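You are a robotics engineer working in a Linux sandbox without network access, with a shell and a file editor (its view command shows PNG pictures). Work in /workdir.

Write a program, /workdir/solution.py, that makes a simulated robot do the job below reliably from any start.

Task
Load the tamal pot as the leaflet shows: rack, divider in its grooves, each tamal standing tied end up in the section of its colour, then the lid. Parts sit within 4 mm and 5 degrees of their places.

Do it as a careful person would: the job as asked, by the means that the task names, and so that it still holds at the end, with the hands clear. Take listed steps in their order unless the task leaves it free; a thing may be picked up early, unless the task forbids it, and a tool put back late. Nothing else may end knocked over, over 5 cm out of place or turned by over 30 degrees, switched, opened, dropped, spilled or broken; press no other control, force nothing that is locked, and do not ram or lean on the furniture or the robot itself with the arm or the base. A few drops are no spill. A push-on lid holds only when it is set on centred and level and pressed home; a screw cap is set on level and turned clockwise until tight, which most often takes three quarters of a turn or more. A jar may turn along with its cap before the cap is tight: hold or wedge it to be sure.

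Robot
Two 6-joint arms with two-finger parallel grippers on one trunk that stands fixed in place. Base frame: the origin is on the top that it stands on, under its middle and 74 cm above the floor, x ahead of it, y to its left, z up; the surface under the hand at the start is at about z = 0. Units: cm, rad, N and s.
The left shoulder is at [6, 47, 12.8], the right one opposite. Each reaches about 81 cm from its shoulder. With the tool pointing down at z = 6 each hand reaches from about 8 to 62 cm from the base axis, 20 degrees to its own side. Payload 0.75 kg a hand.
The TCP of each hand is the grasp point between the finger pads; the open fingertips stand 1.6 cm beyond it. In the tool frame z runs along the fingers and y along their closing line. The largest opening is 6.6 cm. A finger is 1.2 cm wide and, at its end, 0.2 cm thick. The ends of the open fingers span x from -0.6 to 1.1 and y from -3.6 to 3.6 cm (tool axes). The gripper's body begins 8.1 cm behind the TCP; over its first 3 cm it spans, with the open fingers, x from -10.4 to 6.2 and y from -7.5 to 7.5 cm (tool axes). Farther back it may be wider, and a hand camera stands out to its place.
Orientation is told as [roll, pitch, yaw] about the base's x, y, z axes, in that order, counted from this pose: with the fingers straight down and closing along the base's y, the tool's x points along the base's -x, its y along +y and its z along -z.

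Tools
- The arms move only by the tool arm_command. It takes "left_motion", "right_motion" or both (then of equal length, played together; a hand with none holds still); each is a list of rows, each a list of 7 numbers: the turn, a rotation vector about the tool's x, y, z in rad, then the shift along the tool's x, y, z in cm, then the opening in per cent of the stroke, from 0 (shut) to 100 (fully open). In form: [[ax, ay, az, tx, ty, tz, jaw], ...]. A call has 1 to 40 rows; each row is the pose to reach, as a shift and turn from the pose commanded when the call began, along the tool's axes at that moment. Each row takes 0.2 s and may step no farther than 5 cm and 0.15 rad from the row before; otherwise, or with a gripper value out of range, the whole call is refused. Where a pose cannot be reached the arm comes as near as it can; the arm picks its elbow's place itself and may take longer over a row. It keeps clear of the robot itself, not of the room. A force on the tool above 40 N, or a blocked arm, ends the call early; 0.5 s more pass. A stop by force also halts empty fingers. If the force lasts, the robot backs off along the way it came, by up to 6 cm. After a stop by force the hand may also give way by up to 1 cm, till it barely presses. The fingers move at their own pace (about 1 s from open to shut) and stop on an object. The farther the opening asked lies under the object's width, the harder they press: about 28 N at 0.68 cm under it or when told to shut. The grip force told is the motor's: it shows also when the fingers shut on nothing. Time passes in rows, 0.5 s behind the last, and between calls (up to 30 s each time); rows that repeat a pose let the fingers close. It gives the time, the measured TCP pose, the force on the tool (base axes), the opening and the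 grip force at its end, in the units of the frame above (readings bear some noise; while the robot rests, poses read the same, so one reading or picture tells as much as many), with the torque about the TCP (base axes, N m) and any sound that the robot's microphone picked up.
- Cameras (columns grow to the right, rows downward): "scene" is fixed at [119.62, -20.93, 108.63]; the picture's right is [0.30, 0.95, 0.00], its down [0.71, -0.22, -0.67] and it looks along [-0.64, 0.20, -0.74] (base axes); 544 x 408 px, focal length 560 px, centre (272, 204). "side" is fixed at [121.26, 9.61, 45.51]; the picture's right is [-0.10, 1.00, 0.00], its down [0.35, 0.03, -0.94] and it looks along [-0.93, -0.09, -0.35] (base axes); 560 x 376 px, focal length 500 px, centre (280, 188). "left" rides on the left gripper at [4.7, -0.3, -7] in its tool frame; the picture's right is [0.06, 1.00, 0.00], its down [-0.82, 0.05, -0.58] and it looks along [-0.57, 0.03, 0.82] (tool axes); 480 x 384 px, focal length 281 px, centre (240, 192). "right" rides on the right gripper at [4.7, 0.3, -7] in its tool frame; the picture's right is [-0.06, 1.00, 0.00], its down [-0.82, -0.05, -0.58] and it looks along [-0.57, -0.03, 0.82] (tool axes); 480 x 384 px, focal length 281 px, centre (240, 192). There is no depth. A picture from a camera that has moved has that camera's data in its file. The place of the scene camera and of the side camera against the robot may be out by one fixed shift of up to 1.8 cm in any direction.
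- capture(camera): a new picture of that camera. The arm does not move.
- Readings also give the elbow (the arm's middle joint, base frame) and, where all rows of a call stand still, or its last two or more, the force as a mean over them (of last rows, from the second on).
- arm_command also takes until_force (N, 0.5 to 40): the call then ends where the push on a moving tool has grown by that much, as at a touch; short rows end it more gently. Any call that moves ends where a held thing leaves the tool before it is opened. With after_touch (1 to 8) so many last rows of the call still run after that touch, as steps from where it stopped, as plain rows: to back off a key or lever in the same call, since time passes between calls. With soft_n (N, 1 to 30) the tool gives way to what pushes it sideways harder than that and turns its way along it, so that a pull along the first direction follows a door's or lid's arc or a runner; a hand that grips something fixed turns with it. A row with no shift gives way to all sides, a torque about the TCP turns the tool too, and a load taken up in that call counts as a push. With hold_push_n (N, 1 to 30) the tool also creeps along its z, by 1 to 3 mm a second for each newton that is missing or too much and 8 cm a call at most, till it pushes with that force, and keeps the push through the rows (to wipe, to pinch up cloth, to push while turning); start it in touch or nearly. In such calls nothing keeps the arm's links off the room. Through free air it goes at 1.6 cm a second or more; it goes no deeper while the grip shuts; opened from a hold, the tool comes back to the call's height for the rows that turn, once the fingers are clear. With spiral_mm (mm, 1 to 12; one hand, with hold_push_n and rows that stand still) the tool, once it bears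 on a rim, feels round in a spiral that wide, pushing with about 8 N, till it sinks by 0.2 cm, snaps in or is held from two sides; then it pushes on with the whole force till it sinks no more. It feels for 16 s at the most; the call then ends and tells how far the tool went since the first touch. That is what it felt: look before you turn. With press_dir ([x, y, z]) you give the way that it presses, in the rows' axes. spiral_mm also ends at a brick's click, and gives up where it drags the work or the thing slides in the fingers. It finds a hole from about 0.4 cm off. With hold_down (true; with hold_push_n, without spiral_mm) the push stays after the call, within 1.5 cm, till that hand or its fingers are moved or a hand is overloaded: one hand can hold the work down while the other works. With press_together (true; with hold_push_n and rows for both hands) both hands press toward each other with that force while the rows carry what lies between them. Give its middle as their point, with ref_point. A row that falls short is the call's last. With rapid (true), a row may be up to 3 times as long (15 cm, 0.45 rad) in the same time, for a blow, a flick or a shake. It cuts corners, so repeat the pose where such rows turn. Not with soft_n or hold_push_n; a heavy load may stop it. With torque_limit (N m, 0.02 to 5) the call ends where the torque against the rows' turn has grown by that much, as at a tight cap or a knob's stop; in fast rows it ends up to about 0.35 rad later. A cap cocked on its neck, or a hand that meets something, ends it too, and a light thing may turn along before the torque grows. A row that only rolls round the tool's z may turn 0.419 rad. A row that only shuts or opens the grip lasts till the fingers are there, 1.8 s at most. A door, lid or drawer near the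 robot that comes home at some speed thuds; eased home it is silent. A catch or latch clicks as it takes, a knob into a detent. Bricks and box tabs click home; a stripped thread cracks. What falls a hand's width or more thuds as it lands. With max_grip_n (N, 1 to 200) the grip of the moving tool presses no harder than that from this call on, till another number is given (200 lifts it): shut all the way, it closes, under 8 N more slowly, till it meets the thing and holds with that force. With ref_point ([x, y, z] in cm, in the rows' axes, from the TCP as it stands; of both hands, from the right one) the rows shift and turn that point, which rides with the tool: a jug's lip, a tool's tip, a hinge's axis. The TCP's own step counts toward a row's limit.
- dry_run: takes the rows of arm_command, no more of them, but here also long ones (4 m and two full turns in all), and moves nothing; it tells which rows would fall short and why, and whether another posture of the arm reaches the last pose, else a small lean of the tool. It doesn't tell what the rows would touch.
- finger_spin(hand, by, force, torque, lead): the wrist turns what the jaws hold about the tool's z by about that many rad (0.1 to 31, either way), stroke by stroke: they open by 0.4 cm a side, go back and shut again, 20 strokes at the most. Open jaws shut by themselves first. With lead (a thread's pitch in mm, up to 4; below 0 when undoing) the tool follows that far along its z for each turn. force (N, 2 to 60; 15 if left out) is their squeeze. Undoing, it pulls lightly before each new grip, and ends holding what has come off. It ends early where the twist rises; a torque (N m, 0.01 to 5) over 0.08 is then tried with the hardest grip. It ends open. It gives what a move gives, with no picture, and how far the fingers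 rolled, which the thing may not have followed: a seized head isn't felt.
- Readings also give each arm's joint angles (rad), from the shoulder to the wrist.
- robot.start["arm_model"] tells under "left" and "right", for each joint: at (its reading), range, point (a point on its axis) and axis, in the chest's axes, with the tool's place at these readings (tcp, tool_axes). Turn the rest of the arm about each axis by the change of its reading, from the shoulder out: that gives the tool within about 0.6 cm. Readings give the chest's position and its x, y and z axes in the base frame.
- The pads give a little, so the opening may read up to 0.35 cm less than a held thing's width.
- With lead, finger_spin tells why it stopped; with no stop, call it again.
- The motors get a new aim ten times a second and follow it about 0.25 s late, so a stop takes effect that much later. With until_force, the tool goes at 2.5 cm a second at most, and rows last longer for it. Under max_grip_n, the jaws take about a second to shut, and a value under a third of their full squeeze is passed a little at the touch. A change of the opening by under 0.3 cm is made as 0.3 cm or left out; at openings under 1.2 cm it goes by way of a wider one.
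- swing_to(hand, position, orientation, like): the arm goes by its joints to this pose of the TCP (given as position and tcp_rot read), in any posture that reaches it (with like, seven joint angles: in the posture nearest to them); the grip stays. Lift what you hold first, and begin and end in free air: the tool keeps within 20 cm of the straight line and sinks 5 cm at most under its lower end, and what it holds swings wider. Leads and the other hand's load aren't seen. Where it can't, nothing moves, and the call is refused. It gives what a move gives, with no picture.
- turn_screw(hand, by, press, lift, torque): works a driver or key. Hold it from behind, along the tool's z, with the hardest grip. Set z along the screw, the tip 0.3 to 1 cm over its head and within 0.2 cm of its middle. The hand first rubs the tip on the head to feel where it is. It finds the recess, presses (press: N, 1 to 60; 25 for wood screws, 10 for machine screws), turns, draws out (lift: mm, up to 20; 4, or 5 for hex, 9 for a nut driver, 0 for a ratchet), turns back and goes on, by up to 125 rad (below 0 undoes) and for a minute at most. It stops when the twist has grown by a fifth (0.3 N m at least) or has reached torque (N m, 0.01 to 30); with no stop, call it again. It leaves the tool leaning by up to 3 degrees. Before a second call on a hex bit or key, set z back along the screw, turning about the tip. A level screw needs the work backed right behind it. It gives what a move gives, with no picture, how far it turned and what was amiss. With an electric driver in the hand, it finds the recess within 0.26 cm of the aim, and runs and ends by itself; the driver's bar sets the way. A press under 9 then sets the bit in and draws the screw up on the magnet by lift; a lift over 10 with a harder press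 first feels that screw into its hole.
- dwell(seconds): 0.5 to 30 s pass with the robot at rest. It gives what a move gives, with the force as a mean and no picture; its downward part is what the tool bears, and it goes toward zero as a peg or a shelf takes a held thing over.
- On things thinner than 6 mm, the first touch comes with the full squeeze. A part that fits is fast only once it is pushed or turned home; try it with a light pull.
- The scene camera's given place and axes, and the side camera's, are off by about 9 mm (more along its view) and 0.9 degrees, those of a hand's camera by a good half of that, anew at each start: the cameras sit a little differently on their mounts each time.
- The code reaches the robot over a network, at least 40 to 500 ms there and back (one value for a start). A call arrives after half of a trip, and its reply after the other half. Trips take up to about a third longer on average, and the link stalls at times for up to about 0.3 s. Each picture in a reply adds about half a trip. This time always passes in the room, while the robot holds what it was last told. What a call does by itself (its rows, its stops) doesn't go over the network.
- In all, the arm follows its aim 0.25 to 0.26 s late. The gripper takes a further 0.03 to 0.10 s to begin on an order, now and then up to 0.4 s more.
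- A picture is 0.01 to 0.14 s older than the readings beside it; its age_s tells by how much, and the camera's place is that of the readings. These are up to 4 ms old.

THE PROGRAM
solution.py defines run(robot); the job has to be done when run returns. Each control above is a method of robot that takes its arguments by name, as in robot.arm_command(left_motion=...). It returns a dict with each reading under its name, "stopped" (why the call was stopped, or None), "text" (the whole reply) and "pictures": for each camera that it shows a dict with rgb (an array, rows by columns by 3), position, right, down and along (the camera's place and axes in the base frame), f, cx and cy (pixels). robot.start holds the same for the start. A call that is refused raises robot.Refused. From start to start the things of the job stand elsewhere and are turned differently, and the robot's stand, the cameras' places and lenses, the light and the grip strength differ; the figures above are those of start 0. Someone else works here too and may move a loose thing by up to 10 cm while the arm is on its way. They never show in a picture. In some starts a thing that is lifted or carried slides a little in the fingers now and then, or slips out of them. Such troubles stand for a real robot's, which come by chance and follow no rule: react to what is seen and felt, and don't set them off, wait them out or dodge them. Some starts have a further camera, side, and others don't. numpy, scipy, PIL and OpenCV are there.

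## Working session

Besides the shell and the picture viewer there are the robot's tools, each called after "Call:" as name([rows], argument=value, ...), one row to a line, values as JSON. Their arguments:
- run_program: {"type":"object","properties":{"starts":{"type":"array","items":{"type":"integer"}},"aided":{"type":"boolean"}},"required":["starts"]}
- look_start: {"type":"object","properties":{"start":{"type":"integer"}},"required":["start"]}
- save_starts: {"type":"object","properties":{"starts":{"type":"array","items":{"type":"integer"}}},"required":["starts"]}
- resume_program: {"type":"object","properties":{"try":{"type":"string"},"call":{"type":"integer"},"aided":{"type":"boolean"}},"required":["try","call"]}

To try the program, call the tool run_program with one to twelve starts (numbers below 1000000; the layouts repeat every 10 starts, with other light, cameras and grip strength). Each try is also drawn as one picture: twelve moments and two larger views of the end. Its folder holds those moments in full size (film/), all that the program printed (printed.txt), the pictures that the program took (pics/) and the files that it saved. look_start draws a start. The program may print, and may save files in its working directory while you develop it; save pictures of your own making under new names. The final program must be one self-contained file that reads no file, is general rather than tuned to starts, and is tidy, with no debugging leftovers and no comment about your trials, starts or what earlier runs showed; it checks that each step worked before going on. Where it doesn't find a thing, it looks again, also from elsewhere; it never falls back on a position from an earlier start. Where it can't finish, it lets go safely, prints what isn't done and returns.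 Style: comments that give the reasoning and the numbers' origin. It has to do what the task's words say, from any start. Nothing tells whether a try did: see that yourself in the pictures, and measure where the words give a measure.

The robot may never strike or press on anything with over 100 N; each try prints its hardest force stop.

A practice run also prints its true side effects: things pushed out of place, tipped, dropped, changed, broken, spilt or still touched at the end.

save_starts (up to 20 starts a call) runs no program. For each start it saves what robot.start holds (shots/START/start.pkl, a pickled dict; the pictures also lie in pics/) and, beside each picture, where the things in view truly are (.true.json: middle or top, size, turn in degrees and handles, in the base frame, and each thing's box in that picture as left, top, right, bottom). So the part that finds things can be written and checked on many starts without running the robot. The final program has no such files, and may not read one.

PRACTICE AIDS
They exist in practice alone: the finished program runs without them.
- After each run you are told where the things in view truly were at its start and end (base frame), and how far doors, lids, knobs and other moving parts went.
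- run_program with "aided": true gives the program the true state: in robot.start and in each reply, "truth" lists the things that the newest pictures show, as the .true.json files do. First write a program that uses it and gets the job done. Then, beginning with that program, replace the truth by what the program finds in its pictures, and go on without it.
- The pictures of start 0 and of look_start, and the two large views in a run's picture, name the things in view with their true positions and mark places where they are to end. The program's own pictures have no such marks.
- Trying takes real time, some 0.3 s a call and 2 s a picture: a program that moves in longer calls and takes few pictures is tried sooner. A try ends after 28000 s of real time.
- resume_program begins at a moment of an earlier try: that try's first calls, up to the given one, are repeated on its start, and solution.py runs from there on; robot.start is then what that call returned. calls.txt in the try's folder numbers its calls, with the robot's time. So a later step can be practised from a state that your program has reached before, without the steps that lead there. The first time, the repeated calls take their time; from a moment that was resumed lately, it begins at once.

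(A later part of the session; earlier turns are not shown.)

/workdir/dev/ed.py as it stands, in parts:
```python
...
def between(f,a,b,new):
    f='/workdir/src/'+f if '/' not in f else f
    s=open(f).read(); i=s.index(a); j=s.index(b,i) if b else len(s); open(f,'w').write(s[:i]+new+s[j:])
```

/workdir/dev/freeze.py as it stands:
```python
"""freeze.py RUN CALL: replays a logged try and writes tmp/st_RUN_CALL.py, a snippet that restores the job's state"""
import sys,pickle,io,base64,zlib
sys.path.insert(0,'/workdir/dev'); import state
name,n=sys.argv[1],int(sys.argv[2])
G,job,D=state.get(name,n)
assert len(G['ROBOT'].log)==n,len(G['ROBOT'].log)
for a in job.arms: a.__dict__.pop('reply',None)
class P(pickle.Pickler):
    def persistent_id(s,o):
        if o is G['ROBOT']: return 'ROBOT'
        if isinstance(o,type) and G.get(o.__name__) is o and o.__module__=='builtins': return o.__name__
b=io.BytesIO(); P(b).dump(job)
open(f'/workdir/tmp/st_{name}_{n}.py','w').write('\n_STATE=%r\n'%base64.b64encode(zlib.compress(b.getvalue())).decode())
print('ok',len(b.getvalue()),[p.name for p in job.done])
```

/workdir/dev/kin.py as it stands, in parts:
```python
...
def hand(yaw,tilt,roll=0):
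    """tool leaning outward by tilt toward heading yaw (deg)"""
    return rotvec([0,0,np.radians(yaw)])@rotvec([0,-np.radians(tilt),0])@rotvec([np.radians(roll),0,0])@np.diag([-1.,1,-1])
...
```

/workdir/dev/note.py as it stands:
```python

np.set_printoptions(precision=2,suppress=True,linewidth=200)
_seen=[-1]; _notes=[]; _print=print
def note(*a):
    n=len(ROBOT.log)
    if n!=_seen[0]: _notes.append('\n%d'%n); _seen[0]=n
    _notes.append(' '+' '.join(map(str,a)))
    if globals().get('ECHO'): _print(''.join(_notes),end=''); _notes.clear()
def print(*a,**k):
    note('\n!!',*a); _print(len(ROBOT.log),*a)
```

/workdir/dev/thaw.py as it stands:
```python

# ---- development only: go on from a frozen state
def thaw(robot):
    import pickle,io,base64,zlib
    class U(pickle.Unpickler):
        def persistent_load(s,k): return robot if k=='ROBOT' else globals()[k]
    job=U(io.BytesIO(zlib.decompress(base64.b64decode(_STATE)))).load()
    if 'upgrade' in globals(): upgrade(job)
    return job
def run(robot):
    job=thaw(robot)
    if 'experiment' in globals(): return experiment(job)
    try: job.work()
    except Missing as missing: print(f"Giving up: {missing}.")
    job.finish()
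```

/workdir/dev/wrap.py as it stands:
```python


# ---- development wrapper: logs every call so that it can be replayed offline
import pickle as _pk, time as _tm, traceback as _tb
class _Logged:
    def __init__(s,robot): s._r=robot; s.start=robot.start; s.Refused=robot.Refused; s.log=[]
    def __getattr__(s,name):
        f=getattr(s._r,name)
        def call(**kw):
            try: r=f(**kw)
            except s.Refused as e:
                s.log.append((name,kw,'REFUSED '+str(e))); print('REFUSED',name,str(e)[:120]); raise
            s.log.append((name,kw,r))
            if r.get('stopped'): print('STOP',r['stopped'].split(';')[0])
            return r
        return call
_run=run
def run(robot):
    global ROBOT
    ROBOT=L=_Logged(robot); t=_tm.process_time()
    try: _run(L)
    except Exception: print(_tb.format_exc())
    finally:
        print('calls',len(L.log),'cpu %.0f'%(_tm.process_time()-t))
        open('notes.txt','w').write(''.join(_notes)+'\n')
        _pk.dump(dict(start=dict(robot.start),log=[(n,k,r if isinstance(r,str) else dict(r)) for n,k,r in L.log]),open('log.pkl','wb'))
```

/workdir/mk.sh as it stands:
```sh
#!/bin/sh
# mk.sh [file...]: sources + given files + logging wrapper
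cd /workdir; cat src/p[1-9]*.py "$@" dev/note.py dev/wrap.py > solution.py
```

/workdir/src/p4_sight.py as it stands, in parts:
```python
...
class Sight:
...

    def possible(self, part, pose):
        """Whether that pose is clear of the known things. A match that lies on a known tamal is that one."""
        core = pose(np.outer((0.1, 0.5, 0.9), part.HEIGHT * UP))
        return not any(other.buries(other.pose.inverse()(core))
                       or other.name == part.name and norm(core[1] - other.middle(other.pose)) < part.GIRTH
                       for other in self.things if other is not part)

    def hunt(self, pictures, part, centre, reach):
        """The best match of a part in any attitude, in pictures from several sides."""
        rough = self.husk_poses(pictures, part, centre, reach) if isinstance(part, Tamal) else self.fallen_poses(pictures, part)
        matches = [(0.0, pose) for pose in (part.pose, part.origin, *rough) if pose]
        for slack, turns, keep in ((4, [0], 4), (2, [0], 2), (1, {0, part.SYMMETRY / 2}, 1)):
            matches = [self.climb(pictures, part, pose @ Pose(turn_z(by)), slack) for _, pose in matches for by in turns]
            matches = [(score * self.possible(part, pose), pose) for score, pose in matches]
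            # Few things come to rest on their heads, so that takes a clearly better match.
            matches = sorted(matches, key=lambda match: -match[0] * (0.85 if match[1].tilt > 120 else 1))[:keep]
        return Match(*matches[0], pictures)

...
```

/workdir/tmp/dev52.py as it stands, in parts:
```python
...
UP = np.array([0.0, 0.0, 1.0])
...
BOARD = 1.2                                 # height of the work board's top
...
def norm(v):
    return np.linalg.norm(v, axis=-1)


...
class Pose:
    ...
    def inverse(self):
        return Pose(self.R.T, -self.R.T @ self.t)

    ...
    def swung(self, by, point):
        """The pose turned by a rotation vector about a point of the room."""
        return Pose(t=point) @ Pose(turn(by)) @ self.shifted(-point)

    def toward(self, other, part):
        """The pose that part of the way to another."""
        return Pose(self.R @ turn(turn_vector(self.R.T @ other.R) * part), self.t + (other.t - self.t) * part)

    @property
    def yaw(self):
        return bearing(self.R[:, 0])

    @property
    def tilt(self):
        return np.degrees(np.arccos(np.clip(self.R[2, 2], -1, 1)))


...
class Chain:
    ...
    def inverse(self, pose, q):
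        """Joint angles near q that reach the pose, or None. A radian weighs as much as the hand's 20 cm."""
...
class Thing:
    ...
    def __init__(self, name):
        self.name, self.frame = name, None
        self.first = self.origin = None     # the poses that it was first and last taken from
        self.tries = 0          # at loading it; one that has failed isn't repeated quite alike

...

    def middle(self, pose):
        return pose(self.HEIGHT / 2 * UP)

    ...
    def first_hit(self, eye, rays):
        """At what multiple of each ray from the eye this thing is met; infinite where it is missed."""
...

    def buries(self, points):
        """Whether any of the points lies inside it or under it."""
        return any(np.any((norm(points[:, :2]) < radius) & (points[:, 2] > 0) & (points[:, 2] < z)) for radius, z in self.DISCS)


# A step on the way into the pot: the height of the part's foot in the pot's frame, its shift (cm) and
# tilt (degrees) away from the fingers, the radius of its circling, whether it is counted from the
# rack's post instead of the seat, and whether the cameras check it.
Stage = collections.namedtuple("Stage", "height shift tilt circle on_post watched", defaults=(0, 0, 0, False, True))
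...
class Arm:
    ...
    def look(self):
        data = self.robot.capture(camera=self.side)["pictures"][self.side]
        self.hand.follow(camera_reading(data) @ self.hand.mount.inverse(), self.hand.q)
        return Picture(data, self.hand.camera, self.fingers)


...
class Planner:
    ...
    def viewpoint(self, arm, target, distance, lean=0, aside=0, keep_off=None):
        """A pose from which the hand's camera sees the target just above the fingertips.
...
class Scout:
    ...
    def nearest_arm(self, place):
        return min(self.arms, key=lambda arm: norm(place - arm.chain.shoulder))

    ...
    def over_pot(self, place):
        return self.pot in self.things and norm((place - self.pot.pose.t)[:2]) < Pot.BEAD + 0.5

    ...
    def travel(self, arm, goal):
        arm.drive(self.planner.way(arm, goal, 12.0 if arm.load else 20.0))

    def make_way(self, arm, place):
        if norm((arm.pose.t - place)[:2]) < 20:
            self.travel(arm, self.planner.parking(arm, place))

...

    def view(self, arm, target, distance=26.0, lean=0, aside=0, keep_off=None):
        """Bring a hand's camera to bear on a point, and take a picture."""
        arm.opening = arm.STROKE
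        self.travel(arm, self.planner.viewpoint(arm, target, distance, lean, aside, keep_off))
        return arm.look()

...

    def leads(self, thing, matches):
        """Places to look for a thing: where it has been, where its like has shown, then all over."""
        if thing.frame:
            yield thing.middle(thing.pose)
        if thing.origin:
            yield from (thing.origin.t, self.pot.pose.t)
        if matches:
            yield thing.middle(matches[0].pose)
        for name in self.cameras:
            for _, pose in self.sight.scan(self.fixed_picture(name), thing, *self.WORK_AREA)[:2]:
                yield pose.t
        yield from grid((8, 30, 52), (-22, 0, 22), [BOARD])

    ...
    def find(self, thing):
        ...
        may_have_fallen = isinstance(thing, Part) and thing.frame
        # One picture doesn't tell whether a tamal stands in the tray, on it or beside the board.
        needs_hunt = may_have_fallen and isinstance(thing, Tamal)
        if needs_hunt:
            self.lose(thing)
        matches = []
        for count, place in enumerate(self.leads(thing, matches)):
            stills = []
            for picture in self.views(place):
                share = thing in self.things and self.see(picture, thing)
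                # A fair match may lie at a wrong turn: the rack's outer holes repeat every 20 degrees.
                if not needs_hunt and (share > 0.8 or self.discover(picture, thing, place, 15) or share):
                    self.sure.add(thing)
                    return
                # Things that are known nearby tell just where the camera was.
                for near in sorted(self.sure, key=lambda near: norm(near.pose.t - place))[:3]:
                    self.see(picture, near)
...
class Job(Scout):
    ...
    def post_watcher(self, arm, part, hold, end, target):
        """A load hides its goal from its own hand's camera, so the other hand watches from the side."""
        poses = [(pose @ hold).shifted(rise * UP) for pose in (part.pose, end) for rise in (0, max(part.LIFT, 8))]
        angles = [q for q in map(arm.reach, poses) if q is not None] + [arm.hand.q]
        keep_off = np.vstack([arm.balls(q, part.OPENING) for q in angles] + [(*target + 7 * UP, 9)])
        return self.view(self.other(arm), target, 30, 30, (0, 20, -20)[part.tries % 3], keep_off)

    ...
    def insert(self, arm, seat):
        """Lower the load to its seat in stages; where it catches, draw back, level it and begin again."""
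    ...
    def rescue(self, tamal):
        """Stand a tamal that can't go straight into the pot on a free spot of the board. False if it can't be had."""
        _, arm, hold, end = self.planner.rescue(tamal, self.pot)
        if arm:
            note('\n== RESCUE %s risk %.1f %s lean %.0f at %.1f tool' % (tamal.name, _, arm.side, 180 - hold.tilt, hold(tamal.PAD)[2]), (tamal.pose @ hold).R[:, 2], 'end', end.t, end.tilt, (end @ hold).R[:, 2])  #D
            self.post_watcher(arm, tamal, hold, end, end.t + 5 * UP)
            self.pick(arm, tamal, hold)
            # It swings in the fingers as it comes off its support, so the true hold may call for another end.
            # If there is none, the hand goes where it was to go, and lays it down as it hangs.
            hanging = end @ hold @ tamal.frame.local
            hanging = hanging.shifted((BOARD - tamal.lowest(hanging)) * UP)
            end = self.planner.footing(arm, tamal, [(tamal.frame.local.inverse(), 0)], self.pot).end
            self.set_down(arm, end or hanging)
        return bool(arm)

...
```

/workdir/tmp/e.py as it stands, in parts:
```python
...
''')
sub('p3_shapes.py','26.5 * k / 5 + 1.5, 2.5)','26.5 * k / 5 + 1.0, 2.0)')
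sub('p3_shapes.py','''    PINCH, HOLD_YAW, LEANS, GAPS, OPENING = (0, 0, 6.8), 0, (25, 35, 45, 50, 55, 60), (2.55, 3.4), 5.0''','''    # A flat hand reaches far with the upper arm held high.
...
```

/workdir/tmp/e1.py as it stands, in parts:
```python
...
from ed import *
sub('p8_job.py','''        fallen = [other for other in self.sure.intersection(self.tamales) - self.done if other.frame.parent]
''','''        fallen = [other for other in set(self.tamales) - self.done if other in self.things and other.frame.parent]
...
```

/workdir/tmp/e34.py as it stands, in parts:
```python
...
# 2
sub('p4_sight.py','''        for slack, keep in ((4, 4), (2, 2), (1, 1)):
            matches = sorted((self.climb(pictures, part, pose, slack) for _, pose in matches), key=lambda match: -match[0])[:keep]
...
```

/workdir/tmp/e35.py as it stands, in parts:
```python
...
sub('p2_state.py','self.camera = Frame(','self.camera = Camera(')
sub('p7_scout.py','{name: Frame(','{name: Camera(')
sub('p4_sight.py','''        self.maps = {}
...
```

```bash
cd /workdir && python3 - <<'E'
import sys; sys.path.insert(0,'dev'); from ed import *
between('p3_shapes.py','''
    def buries(self''','''

# A step on the way into the pot''','')
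between('p4_sight.py','''    def possible(self''','''    def hunt(self''','''    def possible(self, tamal, pose):
        """Whether a tamal's core, at that pose, passes through no known thing. A match on a known tamal is that one."""
        for other in self.things:
            low, high = (other.pose.inverse() @ pose)([1.5 * UP, 8 * UP])
            twin = other.name == tamal.name and norm(tamal.middle(pose) - other.middle(other.pose)) < tamal.GIRTH
            if other is not tamal and (twin or other.first_hit(low, np.array([high - low]))[0] < 1):
                return False
        return True

''')
sub('p4_sight.py','''            matches = [(score * self.possible(part, pose), pose) for score, pose in matches]
''','''            if isinstance(part, Tamal):
                matches = [(score * self.possible(part, pose), pose) for score, pose in matches]
''')
between('p7_scout.py','''    def view(self''','''    def leads(self''','''    def look_from(self, arm, pose):
        arm.opening = arm.STROKE
        self.travel(arm, pose)
        return arm.look()

    def view(self, arm, target, distance=26.0, lean=0, aside=0, keep_off=None):
        """Bring a hand's camera to bear on a point, and take a picture."""
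        return self.look_from(arm, self.planner.viewpoint(arm, target, distance, lean, aside, keep_off))

    def views(self, place, turned=0):
        """Pictures of a place from four sides, as far as they can be had; the farther arm helps out.

        Those from nearly one spot would all bear the same false match.
        """
        near, eyes = self.nearest_arm(place), []
        target = self.pot.pose(9 * UP) if self.over_pot(place) else place * [1, 1, 0] + (BOARD + 4) * UP
        for arm, (lean, aside) in itertools.product((near, self.other(near)), self.VIEWS):
            with contextlib.suppress(Failed):
                if (lean, aside) == self.VIEWS[0]:
                    self.make_way(self.other(arm), place)
            with contextlib.suppress(Failed):
                pose = self.planner.viewpoint(arm, target, 26, lean, aside + turned)
                eye = pose(arm.hand.mount.t)
                if all(norm(eye - other) > 6 for other in eyes):
                    yield self.look_from(arm, pose)
                    eyes.append(eye)
            if len(eyes) == 4:
                return

''')
sub('p7_scout.py','for picture in self.views(place):','for picture in self.views(place, thing.aside):')
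sub('p3_shapes.py','''    def middle(self, pose):
''','''    @property
    def aside(self):
        """The turn (degrees) of this try's viewpoints."""
        return (0, 20, -20)[self.tries % 3]

    def middle(self, pose):
''')
sub('p8_job.py','(0, 20, -20)[part.tries % 3], keep_off)','part.aside, keep_off)')
sub('p8_job.py','''            self.post_watcher(arm, tamal, hold, end, end.t + 5 * UP)
''','''            self.post_watcher(arm, tamal, hold, end, end.t + 5 * UP)
            tamal.tries += 1
''')
sub('p3_shapes.py',"self.tries = 0          # at loading it; one","self.tries = 0          # at moving it; one")
E
./mk.sh; cp solution.py tmp/dev52.py; export OPENBLAS_NUM_THREADS=1; python3 dev/hunts.py tmp/dev52.py 051_start2_0[12] & python3 dev/hunts.py tmp/dev52.py 051_start6_0[2] ; python3 dev/hunts.py tmp/dev52.py 051_start9_0155;  python3 dev/hunts.py tmp/dev52.py 051_start5_0[23][0-5]; wait
```

```text
051_start2_0170 green sc0.57 [23.02 -1.21  6.98] tilt 158 | err 2.7 dtilt 139 [21.8, -1.4, 9.4] 19 29s
051_start6_0211 green sc0.59 [27.34  4.21  5.24] tilt 96 | err 0.3 dtilt 5 [27.3, 4.2, 5.5] 91 36s
051_start2_0179 green sc0.44 [21.93 -0.92  9.89] tilt 19 | err 0.7 dtilt 0 [21.8, -1.4, 9.4] 19 28s
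051_start6_0220 green sc0.59 [25.63  4.05  5.73] tilt 74 | err 1.7 dtilt -17 [27.3, 4.2, 5.5] 91 29s
051_start2_0212 green sc0.60 [22.98 -1.34  7.11] tilt 158 | err 2.6 dtilt 139 [21.8, -1.4, 9.4] 19 18s
051_start6_0245 green sc0.61 [30.04 10.93  2.33] tilt 92 | err 7.9 dtilt 1 [27.3, 4.2, 5.5] 91 16s
051_start2_0220 green sc0.60 [23.46 20.26  6.7 ] tilt 2 | err 21.9 dtilt -17 [21.8, -1.4, 9.4] 19 26s
051_start6_0253 green sc0.58 [25.62  4.11  5.72] tilt 74 | err 1.7 dtilt -17 [27.3, 4.2, 5.5] 91 27s
051_start2_0254 green sc0.61 [23.54 -1.6   6.81] tilt 153 | err 2.8 dtilt 126 [22.1, -1.3, 9.2] 27 20s
051_start2_0290 green sc0.69 [ 43.02 -20.52   2.42] tilt 90 | err 0.3 dtilt -1 [42.8, -20.5, 2.6] 91 13s
051_start6_0287 green sc0.57 [25.61  4.15  5.71] tilt 74 | err 1.7 dtilt -17 [27.3, 4.2, 5.5] 91 35s
051_start9_0155 green sc0.73 [23.79 -2.83  5.46] tilt 91 | no truth 18s
051_start5_0202 green sc0.56 [26.08 -4.7   8.64] tilt 43 | err 0.6 dtilt -0 [25.6, -5.0, 8.8] 43 23s
051_start5_0226 green sc0.55 [24.89 -4.23  8.99] tilt 40 | err 0.6 dtilt 2 [24.4, -4.6, 8.9] 38 25s
051_start5_0316 green sc0.58 [26.2  -4.62  9.01] tilt 38 | no truth 25s
051_start5_0337 green sc0.54 [27.51 -2.58  9.74] tilt 9 | no truth 26s
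051_start5_0353 green sc0.56 [27.51 -2.58  9.59] tilt 9 | no truth 22s
```

```bash
cd /workdir && python3 - <<'E'
import sys; sys.path.insert(0,'dev'); from ed import *
sub('p4_sight.py','([1.5 * UP, 8 * UP])','([0.9 * UP, 9.3 * UP])')
E
./mk.sh; cp solution.py tmp/dev52.py; export OPENBLAS_NUM_THREADS=1; (python3 dev/hunts.py tmp/dev52.py 051_start2_0[12][157]; python3 dev/hunts.py tmp/dev52.py 051_start5_0[23][0-5]) & python3 dev/freeze.py 051_start9 147;  python3 dev/freeze.py 051_start2 162; python3 dev/freeze.py 051_start0 63; wait; grep -n -B1 -A8 INJECT runs/051_start9/notes.txt runs/051_start2/notes.txt runs/051_start6/notes.txt| cut -c1-150 | head -60
```

```text
051_start2_0170 green sc0.43 [22.02 -0.77  9.55] tilt 18 | err 0.7 dtilt -1 [21.8, -1.4, 9.4] 19 27s
051_start2_0179 green sc0.44 [21.93 -0.92  9.89] tilt 19 | err 0.7 dtilt 0 [21.8, -1.4, 9.4] 19 25s
051_start2_0212 green sc0.43 [21.92 -0.92  9.9 ] tilt 17 | err 0.7 dtilt -2 [21.8, -1.4, 9.4] 19 13s
051_start2_0254 green sc0.52 [22.17 -0.79  9.69] tilt 23 | err 0.7 dtilt -4 [22.1, -1.3, 9.2] 27 16s
ok 411387 ['divider', 'rack']
051_start5_0202 green sc0.56 [26.08 -4.7   8.64] tilt 43 | err 0.6 dtilt -0 [25.6, -5.0, 8.8] 43 23s
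051_start5_0226 green sc0.55 [24.89 -4.23  8.99] tilt 40 | err 0.6 dtilt 2 [24.4, -4.6, 8.9] 38 18s
051_start5_0316 green sc0.58 [26.2  -4.62  9.01] tilt 38 | no truth 22s
051_start5_0337 green sc0.54 [27.51 -2.58  9.74] tilt 9 | no truth 20s
051_start5_0353 green sc0.56 [27.51 -2.58  9.59] tilt 9 | no truth 19s
ok 408263 ['divider', 'green tamal', 'rack']
ok 398691 []
runs/051_start9/notes.txt-67-141 
runs/051_start9/notes.txt:68:!! INJECT green tamal [26.6 -5.5 19.6]
runs/051_start9/notes.txt-69-144 
runs/051_start9/notes.txt-70-TROUBLE 
runs/051_start9/notes.txt-71-!! Beginning anew: injected slip.
runs/051_start9/notes.txt-72-146 |glance pot 0.74 |glance lid 0.75 |glance leaflet 0.78
runs/051_start9/notes.txt-73-149 |see d0.28 sc0.72  pot sh0.96 su0.8  |see d0.29 sc0.09 red tamal NO |see d0.28 sc0.00 red tamal NO
runs/051_start9/notes.txt-74-151 |see d0.17 sc0.71  pot sh0.97 su0.4  |see d0.29 sc0.00 red tamal NO |see d0.28 sc0.61  red tamal sh0.61 su1.2 
runs/051_start9/notes.txt-75-153 |see d0.16 sc0.73  pot sh0.94 su0.3  |see d0.28 sc0.13 red tamal NO |see d0.10 sc0.00 red tamal NO
runs/051_start9/notes.txt-76-155 |see d0.27 sc0.72  pot sh0.90 su1.3  |see d0.28 sc0.48  red tamal sh0.60 su0.4  |see d0.10 sc0.67  red tamal sh0.68 s
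--
runs/051_start2/notes.txt-77-156 
runs/051_start2/notes.txt:78:!! INJECT green tamal [24.1 -1.6 15.5]
runs/051_start2/notes.txt-79-159 
runs/051_start2/notes.txt-80-TROUBLE 
runs/051_start2/notes.txt-81-!! Beginning anew: injected slip.
runs/051_start2/notes.txt-82-161 |glance pot 0.71 |glance lid 0.74 |glance leaflet 0.70
runs/051_start2/notes.txt-83-164 |see d0.28 sc0.74  pot sh0.96 su1.1  |see d0.29 sc0.28  red tamal sh0.00 su0.0 REJ |see d0.29 sc0.00 red tamal NO
runs/051_start2/notes.txt-84-166 |see d0.17 sc0.73  pot sh0.93 su0.8  |see d0.29 sc0.00 red tamal NO |see d0.28 sc0.60  red tamal sh0.62 su1.4 
runs/051_start2/notes.txt-85-168 |see d0.16 sc0.74  pot sh0.95 su0.6  |see d0.28 sc0.27  red tamal sh0.00 su0.0 REJ |see d0.10 sc0.00 red tamal NO
runs/051_start2/notes.txt-86-170 |see d0.28 sc0.72  pot sh0.92 su1.7  |see d0.28 sc0.30  red tamal sh0.00 su0.0 REJ |see d0.10 sc0.60  red tamal sh0.7
--
runs/051_start2/notes.txt-213-441 
runs/051_start2/notes.txt:214:!! INJECT green tamal [24.  -0.6 15.6]
runs/051_start2/notes.txt-215-444 
runs/051_start2/notes.txt-216-TROUBLE 
runs/051_start2/notes.txt-217-!! Beginning anew: injected slip.
runs/051_start2/notes.txt-218-445 |load sc0.65 ang1 [ 0.63 -0.04  0.71] green tamal sh0.75 su3.0 
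runs/051_start2/notes.txt-219-447 |load sc0.73 ang6 [-0. -0.  0.] green tamal sh0.87 su2.4 
runs/051_start2/notes.txt-220-448 |see d0.23 sc0.00 green tamal NO
runs/051_start2/notes.txt-221-451 |load sc0.72 ang2 [-0.  0.  0.] green tamal sh0.86 su1.1 
runs/051_start2/notes.txt-222-452 |see d0.24 sc0.00 green tamal NO
--
runs/051_start6/notes.txt-105-197 
runs/051_start6/notes.txt:106:!! INJECT green tamal [20.2  1.4 15.1]
runs/051_start6/notes.txt-107-200 
runs/051_start6/notes.txt-108-TROUBLE 
runs/051_start6/notes.txt-109-!! Beginning anew: injected slip.
runs/051_start6/notes.txt-110-202 |glance pot 0.74 |glance lid 0.74 |glance leaflet 0.75
runs/051_start6/notes.txt-111-205 |see d0.35 sc0.72  pot sh0.93 su2.0  |see d0.29 sc0.00 red tamal NO |see d0.28 sc0.00 red tamal NO
runs/051_start6/notes.txt-112-207 |see d0.27 sc0.72  pot sh0.93 su0.8  |see d0.29 sc0.00 red tamal NO |see d0.28 sc0.00 red tamal NO
runs/051_start6/notes.txt-113-209 |see d0.28 sc0.72  pot sh0.90 su1.9  |see d0.29 sc0.00 red tamal NO |see d0.28 sc0.00 red tamal NO
runs/051_start6/notes.txt-114-211 |see d0.27 sc0.72  pot sh0.90 su1.4  |see d0.29 sc0.69  red tamal sh0.82 su1.4  |see d0.27 sc0.27  red tamal sh0.00 
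--
runs/051_start6/notes.txt-127-232 
runs/051_start6/notes.txt:128:!! INJECT green tamal [23.4 15.4 19.5]
runs/051_start6/notes.txt-129-235 
runs/051_start6/notes.txt-130-TROUBLE 
runs/051_start6/notes.txt-131-!! Beginning anew: injected slip.
runs/051_start6/notes.txt-132-237 |glance pot 0.77 |glance lid 0.74 |glance leaflet 0.73
runs/051_start6/notes.txt-133-239 |see d0.40 sc0.71  red tamal sh0.81 su0.4  |see d0.31 sc0.51  pink tamal sh0.66 su1.0  |see d0.29 sc0.55  green tama
runs/051_start6/notes.txt-134-241 |see d0.23 sc0.64  red tamal sh0.70 su1.0  |see d0.11 sc0.62  pink tamal sh0.71 su1.6  |see d0.10 sc0.51  green tama
runs/051_start6/notes.txt-135-243 |see d0.25 sc0.68  red tamal sh0.69 su1.1  |see d0.12 sc0.54  pink tamal sh0.67 su2.3  |see d0.10 sc0.50  green tama
runs/051_start6/notes.txt-136-245 |see d0.25 sc0.72  red tamal sh0.79 su0.5  |see d0.12 sc0.58  pink tamal sh0.80 su1.0  |see d0.09 sc0.38  green tama
```

```bash
cd /workdir && export OPENBLAS_NUM_THREADS=1; (python3 dev/freeze.py 051_start9 145;  python3 dev/freeze.py 051_start2 160) & python3 dev/freeze.py 051_start6 201; wait; ./mk.sh tmp/st_051_start0_63.py dev/thaw.py
```

```text
ok 411387 ['divider', 'rack']
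ok 411768 ['divider', 'green tamal', 'rack']
ok 408263 ['divider', 'green tamal', 'rack']
```

Call:
resume_program(try="051_start0", call=63, aided=true)

```text
start 0: the program ran to its end; ended at 915 s after 314 calls; force stops 0; side effects: none; picture: runs/052_start0/film.png
truly, at the start (base frame, cm): steaming rack middle [42.8, -18.0, 7.5], turned 135.0 degrees; pot divider middle [50.2, 3.2, 5.8], turned -165.0 degrees; green tamal middle [13.4, 19.1, 6.4], turned 135.0 degrees; green tamal middle [22.6, 19.8, 6.4], turned 135.0 degrees; green tamal middle [4.2, 18.4, 6.4], turned 135.0 degrees; red tamal middle [14.1, 28.3, 6.4], turned 135.0 degrees; red tamal middle [12.7, 9.9, 6.4], turned 135.0 degrees; red tamal middle [17.7, 14.8, 6.4], turned 135.0 degrees; pink tamal middle [18.4, 24.0, 6.4], turned 135.0 degrees; pink tamal middle [9.2, 23.3, 6.4], turned 135.0 degrees; pink tamal middle [8.5, 14.1, 6.4], turned 135.0 degrees; domed lid middle [62.8, -16.8, 5.0], turned 135.0 degrees; tamal pot middle [27.9, -1.1, 7.0], turned 135.0 degrees; tamal work board middle [36.4, -0.4, 1.5], turned 135.0 degrees; leaflet middle [19.0, -25.7, 13.3], turned 140.0 degrees
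truly, at the end (base frame, cm): steaming rack middle [27.8, -1.1, 7.9], turned 135.0 degrees; pot divider middle [25.8, -0.5, 8.8], turned -105.0 degrees; green tamal middle [22.2, -2.1, 9.4], turned 45.0 degrees; green tamal middle [26.6, -6.8, 9.4], turned -136.0 degrees; green tamal middle [25.0, -3.9, 9.4], turned 45.0 degrees; red tamal middle [31.6, -2.1, 9.4], turned 164.0 degrees; red tamal middle [33.3, 0.9, 9.4], turned 167.0 degrees; red tamal middle [31.4, -5.8, 9.4], turned 168.0 degrees; pink tamal middle [30.0, 4.1, 9.4], turned -74.0 degrees; pink tamal middle [26.7, 2.6, 9.4], turned -76.0 degrees; pink tamal middle [23.4, 2.2, 9.4], turned 105.0 degrees; domed lid middle [27.8, -1.1, 15.6], turned 136.0 degrees; leaflet middle [19.0, -25.7, 13.3], turned 140.0 degrees; tamal pot middle [27.9, -1.1, 7.0], turned 135.0 degrees; tamal work board middle [36.4, -0.4, 1.5], turned 135.0 degrees
314 The pot is loaded and closed.
314 calls 314 cpu 133
```

```bash
cd /workdir && ./mk.sh tmp/st_051_start9_145.py dev/thaw.py
```

```text
(no output)
```

Call:
resume_program(try="051_start9", call=145, aided=true)

```text
start 9: the program ran to its end; ended at 1495 s after 329 calls; force stops 0; side effects: none; picture: runs/053_start9/film.png
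truly, at the start (base frame, cm): steaming rack middle [42.8, -18.0, 7.5], turned 135.0 degrees; pot divider middle [50.2, 3.2, 5.8], turned -165.0 degrees; green tamal middle [13.4, 19.1, 6.4], turned 135.0 degrees; green tamal middle [22.6, 19.8, 6.4], turned 135.0 degrees; green tamal middle [4.2, 18.4, 6.4], turned 135.0 degrees; red tamal middle [14.1, 28.3, 6.4], turned 135.0 degrees; red tamal middle [12.7, 9.9, 6.4], turned 135.0 degrees; red tamal middle [17.7, 14.8, 6.4], turned 135.0 degrees; pink tamal middle [18.4, 24.0, 6.4], turned 135.0 degrees; pink tamal middle [9.2, 23.3, 6.4], turned 135.0 degrees; pink tamal middle [8.5, 14.1, 6.4], turned 135.0 degrees; domed lid middle [62.8, -16.8, 5.0], turned 135.0 degrees; tamal pot middle [27.9, -1.1, 7.0], turned 135.0 degrees; tamal work board middle [36.4, -0.4, 1.5], turned 135.0 degrees; leaflet middle [18.8, -20.7, 13.3], turned 137.0 degrees
truly, at the end (base frame, cm): steaming rack middle [27.9, -1.1, 7.9], turned 135.0 degrees; pot divider middle [50.4, 3.5, 5.8], turned -165.0 degrees; green tamal middle [13.4, 19.1, 6.4], turned 135.0 degrees; green tamal middle [51.9, -6.6, 6.4], turned -62.0 degrees; green tamal middle [4.2, 18.4, 6.4], turned 135.0 degrees; red tamal middle [14.1, 28.3, 6.4], turned 135.0 degrees; red tamal middle [12.7, 9.9, 6.4], turned 135.0 degrees; red tamal middle [17.7, 14.8, 6.4], turned 135.0 degrees; pink tamal middle [18.4, 24.0, 6.4], turned 135.0 degrees; pink tamal middle [9.2, 23.3, 6.4], turned 135.0 degrees; pink tamal middle [8.5, 14.1, 6.4], turned 135.0 degrees; domed lid middle [62.8, -16.8, 5.0], turned 135.0 degrees; leaflet middle [18.8, -20.7, 13.3], turned 137.0 degrees; tamal pot middle [27.9, -1.1, 7.0], turned 135.0 degrees; tamal work board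 middle [36.4, -0.4, 1.5], turned 135.0 degrees
166 Beginning anew: the right arm can't reach [51.1 -6.6 12.6].
191 Beginning anew: the right arm can't reach [51.5 -6.5 19.5].
222 Beginning anew: the right arm can't reach [51.6 -6.5  8. ].
242 Beginning anew: the right arm can't reach [51.5 -6.5  7.9].
265 Beginning anew: the right arm can't reach [51.4 -6.7  8.2].
271 REFUSED arm_command row 1 steps farther than a row can; nothing moved
273 REFUSED arm_command row 1 steps farther than a row can; nothing moved
275 REFUSED arm_command row 1 steps farther than a row can; nothing moved
277 REFUSED arm_command row 1 steps farther than a row can; nothing moved
285 REFUSED arm_command row 1 steps farther than a row can; nothing moved
286 Beginning anew: the right arm was refused: row 1 steps farther than a row can.
290 REFUSED arm_command row 1 steps farther than a row can; nothing moved
291 Beginning anew: the right arm was refused: row 1 steps farther than a row can.
295 REFUSED arm_command row 1 steps farther than a row can; nothing moved
296 Beginning anew: the right arm was refused: row 1 steps farther than a row can.
300 REFUSED arm_command row 1 steps farther than a row can; nothing moved
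301 Beginning anew: the right arm was refused: row 1 steps farther than a row can.
305 REFUSED arm_command row 1 steps farther than a row can; nothing moved
306 Beginning anew: the right arm was refused: row 1 steps farther than a row can.
310 REFUSED arm_command row 1 steps farther than a row can; nothing moved
311 Beginning anew: the right arm was refused: row 1 steps farther than a row can.
315 REFUSED arm_command row 1 steps farther than a row can; nothing moved
316 Beginning anew: the right arm was refused: row 1 steps farther than a row can.
320 REFUSED arm_command row 1 steps farther than a row can; nothing moved
321 Beginning anew: the right arm was refused: row 1 steps farther than a row can.
325 REFUSED arm_command row 1 steps farther than a row can; nothing moved
326 Beginning anew: the right arm was refused: row 1 steps farther than a row can.
328 REFUSED arm_command row 1 steps farther than a row can; nothing moved
329 Not in place: divider, green tamal, green tamal, green tamal, red tamal, red tamal, red tamal, pink tamal, pink tamal, pink tamal, lid.
329 calls 329 cpu 546
```

```bash
cd /workdir && cat > dev/sum.sh <<'E'
#!/bin/sh
# sum.sh RUN: the recovery steps of a dev run
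for d in /workdir/runs/$1*; do echo "--- $(basename $d)"; grep -E "^==|^!!|hunt|down" $d/notes.txt | sed -E 's/\|(see|load|swing) [^|]*//g; s/ tool \[[^]]*\]//' | grep -vE "^== (green|red|pink) tamal|Beginning anew: the (left|right) arm was stopped|injected slip" | cut -c1-${W:-130}; done
E
chmod +x dev/sum.sh; dev/sum.sh 053
```

```text
--- 053_start9
11 |hunt green tamal sc0.66 [27.77 -6.12  5.71] axis [-0.77  0.63 -0.04]
22 |hunt green tamal sc0.66 [27.66 -6.15  5.96] axis [-0.78  0.62 -0.11] 
== UNLOAD divider left lean 30 [50.58  1.84  1.18] -14.636710957170862
41 |down [0.1  0.12 0.38] 0.7496510398068954
53 |hunt green tamal sc0.65 [27.65 -6.29  5.67] axis [-0.78  0.62 -0.02]
== UNLOAD rack right lean 35 [ 43.17 -17.57   1.21] 15.059900930484774
78 |down [-0.08 -0.09  0.01] 0.2814557531460851
90 |hunt green tamal sc0.64 [ 43.1  -23.67   5.29] axis [-0.72  0.69 -0.07]
== RESCUE green tamal risk 72.8 right lean 120 at 2.2 end [51.63 -6.12 11.3 ] 180.0 [ 0.75  0.43 -0.5 ]
116 |down [0.26 0.14 0.24] 1.0977435792124506
129 |hunt green tamal sc0.72 [51.35 -6.09 11.59] axis [ 0.05 -0.01 -1.  ]
== rack risk 0.4 right yaw -270 lean 35 seat 150 [ 43.13 -17.76   1.18]
== RESCUE green tamal risk 92.4 right lean 120 at 4.7 end [ 46.33 -17.6    2.7 ] 90.0 [-0.13  0.48 -0.87]
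!! Beginning anew: the right arm can't reach [51.1 -6.6 12.6].
179 |hunt green tamal sc0.69 [51.66 -6.04 11.78] axis [-0.   -0.01 -1.  ] 
== RESCUE green tamal risk 62.5 right lean 120 at 4.7 end [ 46.33 -17.6    2.7 ] 90.0 [-0.13  0.48 -0.87]
!! Beginning anew: the right arm can't reach [51.5 -6.5 19.5].
198 |down [0.17 0.15 0.03] 1.5466737077878998
211 |hunt green tamal sc0.73 [51.81 -5.93 11.59] axis [-0.   -0.02 -1.  ] 
== RESCUE green tamal risk 62.7 right lean 120 at 4.7 end [ 46.33 -17.6    2.7 ] 90.0 [-0.13  0.48 -0.87]
!! Beginning anew: the right arm can't reach [51.6 -6.5  8. ].
233 |hunt green tamal sc0.71 [51.81 -5.93 11.59] axis [-0.   -0.02 -1.  ] 
== RESCUE green tamal risk 62.7 right lean 120 at 4.7 end [ 46.33 -17.6    2.7 ] 90.0 [-0.13  0.48 -0.87]
!! Beginning anew: the right arm can't reach [51.5 -6.5  7.9].
254 |hunt green tamal sc0.71 [51.81 -6.08 11.74] axis [-0.   -0.02 -1.  ] 
== RESCUE green tamal risk 62.4 right lean 120 at 4.7 end [ 46.33 -17.6    2.7 ] 90.0 [-0.13  0.48 -0.87]
!! Beginning anew: the right arm can't reach [51.4 -6.7  8.2].
!! REFUSED arm_command row 1 steps farther than a row can; nothing moved
!! REFUSED arm_command row 1 steps farther than a row can; nothing moved
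!! REFUSED arm_command row 1 steps farther than a row can; nothing moved
!! REFUSED arm_command row 1 steps farther than a row can; nothing moved
282 |hunt green tamal sc0.68 [51.81 -5.93 11.59] axis [-0.   -0.02 -1.  ] 
== RESCUE green tamal risk 66.8 right lean 120 at 4.7 end [ 46.33 -17.6    2.7 ] 90.0 [-0.13  0.48 -0.87]
!! REFUSED arm_command row 1 steps farther than a row can; nothing moved
!! Beginning anew: the right arm was refused: row 1 steps farther than a row can.
== RESCUE green tamal risk 67.6 right lean 120 at 4.7 end [ 46.33 -17.6    2.7 ] 90.0 [-0.13  0.48 -0.87]
!! REFUSED arm_command row 1 steps farther than a row can; nothing moved
!! Beginning anew: the right arm was refused: row 1 steps farther than a row can.
== RESCUE green tamal risk 68.4 right lean 120 at 4.7 end [ 46.33 -17.6    2.7 ] 90.0 [-0.13  0.48 -0.87]
!! REFUSED arm_command row 1 steps farther than a row can; nothing moved
!! Beginning anew: the right arm was refused: row 1 steps farther than a row can.
== RESCUE green tamal risk 69.2 right lean 120 at 4.7 end [ 46.33 -17.6    2.7 ] 90.0 [-0.13  0.48 -0.87]
!! REFUSED arm_command row 1 steps farther than a row can; nothing moved
!! Beginning anew: the right arm was refused: row 1 steps farther than a row can.
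== RESCUE green tamal risk 70.0 right lean 120 at 4.7 end [ 46.33 -17.6    2.7 ] 90.0 [-0.13  0.48 -0.87]
!! REFUSED arm_command row 1 steps farther than a row can; nothing moved
!! Beginning anew: the right arm was refused: row 1 steps farther than a row can.
== RESCUE green tamal risk 70.7 right lean 120 at 4.7 end [ 46.33 -17.6    2.7 ] 90.0 [-0.13  0.48 -0.87]
!! REFUSED arm_command row 1 steps farther than a row can; nothing moved
!! Beginning anew: the right arm was refused: row 1 steps farther than a row can.
== RESCUE green tamal risk 71.5 right lean 120 at 4.7 end [ 46.33 -17.6    2.7 ] 90.0 [-0.13  0.48 -0.87]
!! REFUSED arm_command row 1 steps farther than a row can; nothing moved
!! Beginning anew: the right arm was refused: row 1 steps farther than a row can.
== RESCUE green tamal risk 72.3 right lean 120 at 4.7 end [ 46.33 -17.6    2.7 ] 90.0 [-0.13  0.48 -0.87]
!! REFUSED arm_command row 1 steps farther than a row can; nothing moved
!! Beginning anew: the right arm was refused: row 1 steps farther than a row can.
== RESCUE green tamal risk 73.1 right lean 120 at 4.7 end [ 46.33 -17.6    2.7 ] 90.0 [-0.13  0.48 -0.87]
!! REFUSED arm_command row 1 steps farther than a row can; nothing moved
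!! Beginning anew: the right arm was refused: row 1 steps farther than a row can.
!! REFUSED arm_command row 1 steps farther than a row can; nothing moved
!! Not in place: divider, green tamal, green tamal, green tamal, red tamal, red tamal, red tamal, pink tamal, pink tamal, pink tam
!! calls 329 cpu 546
```

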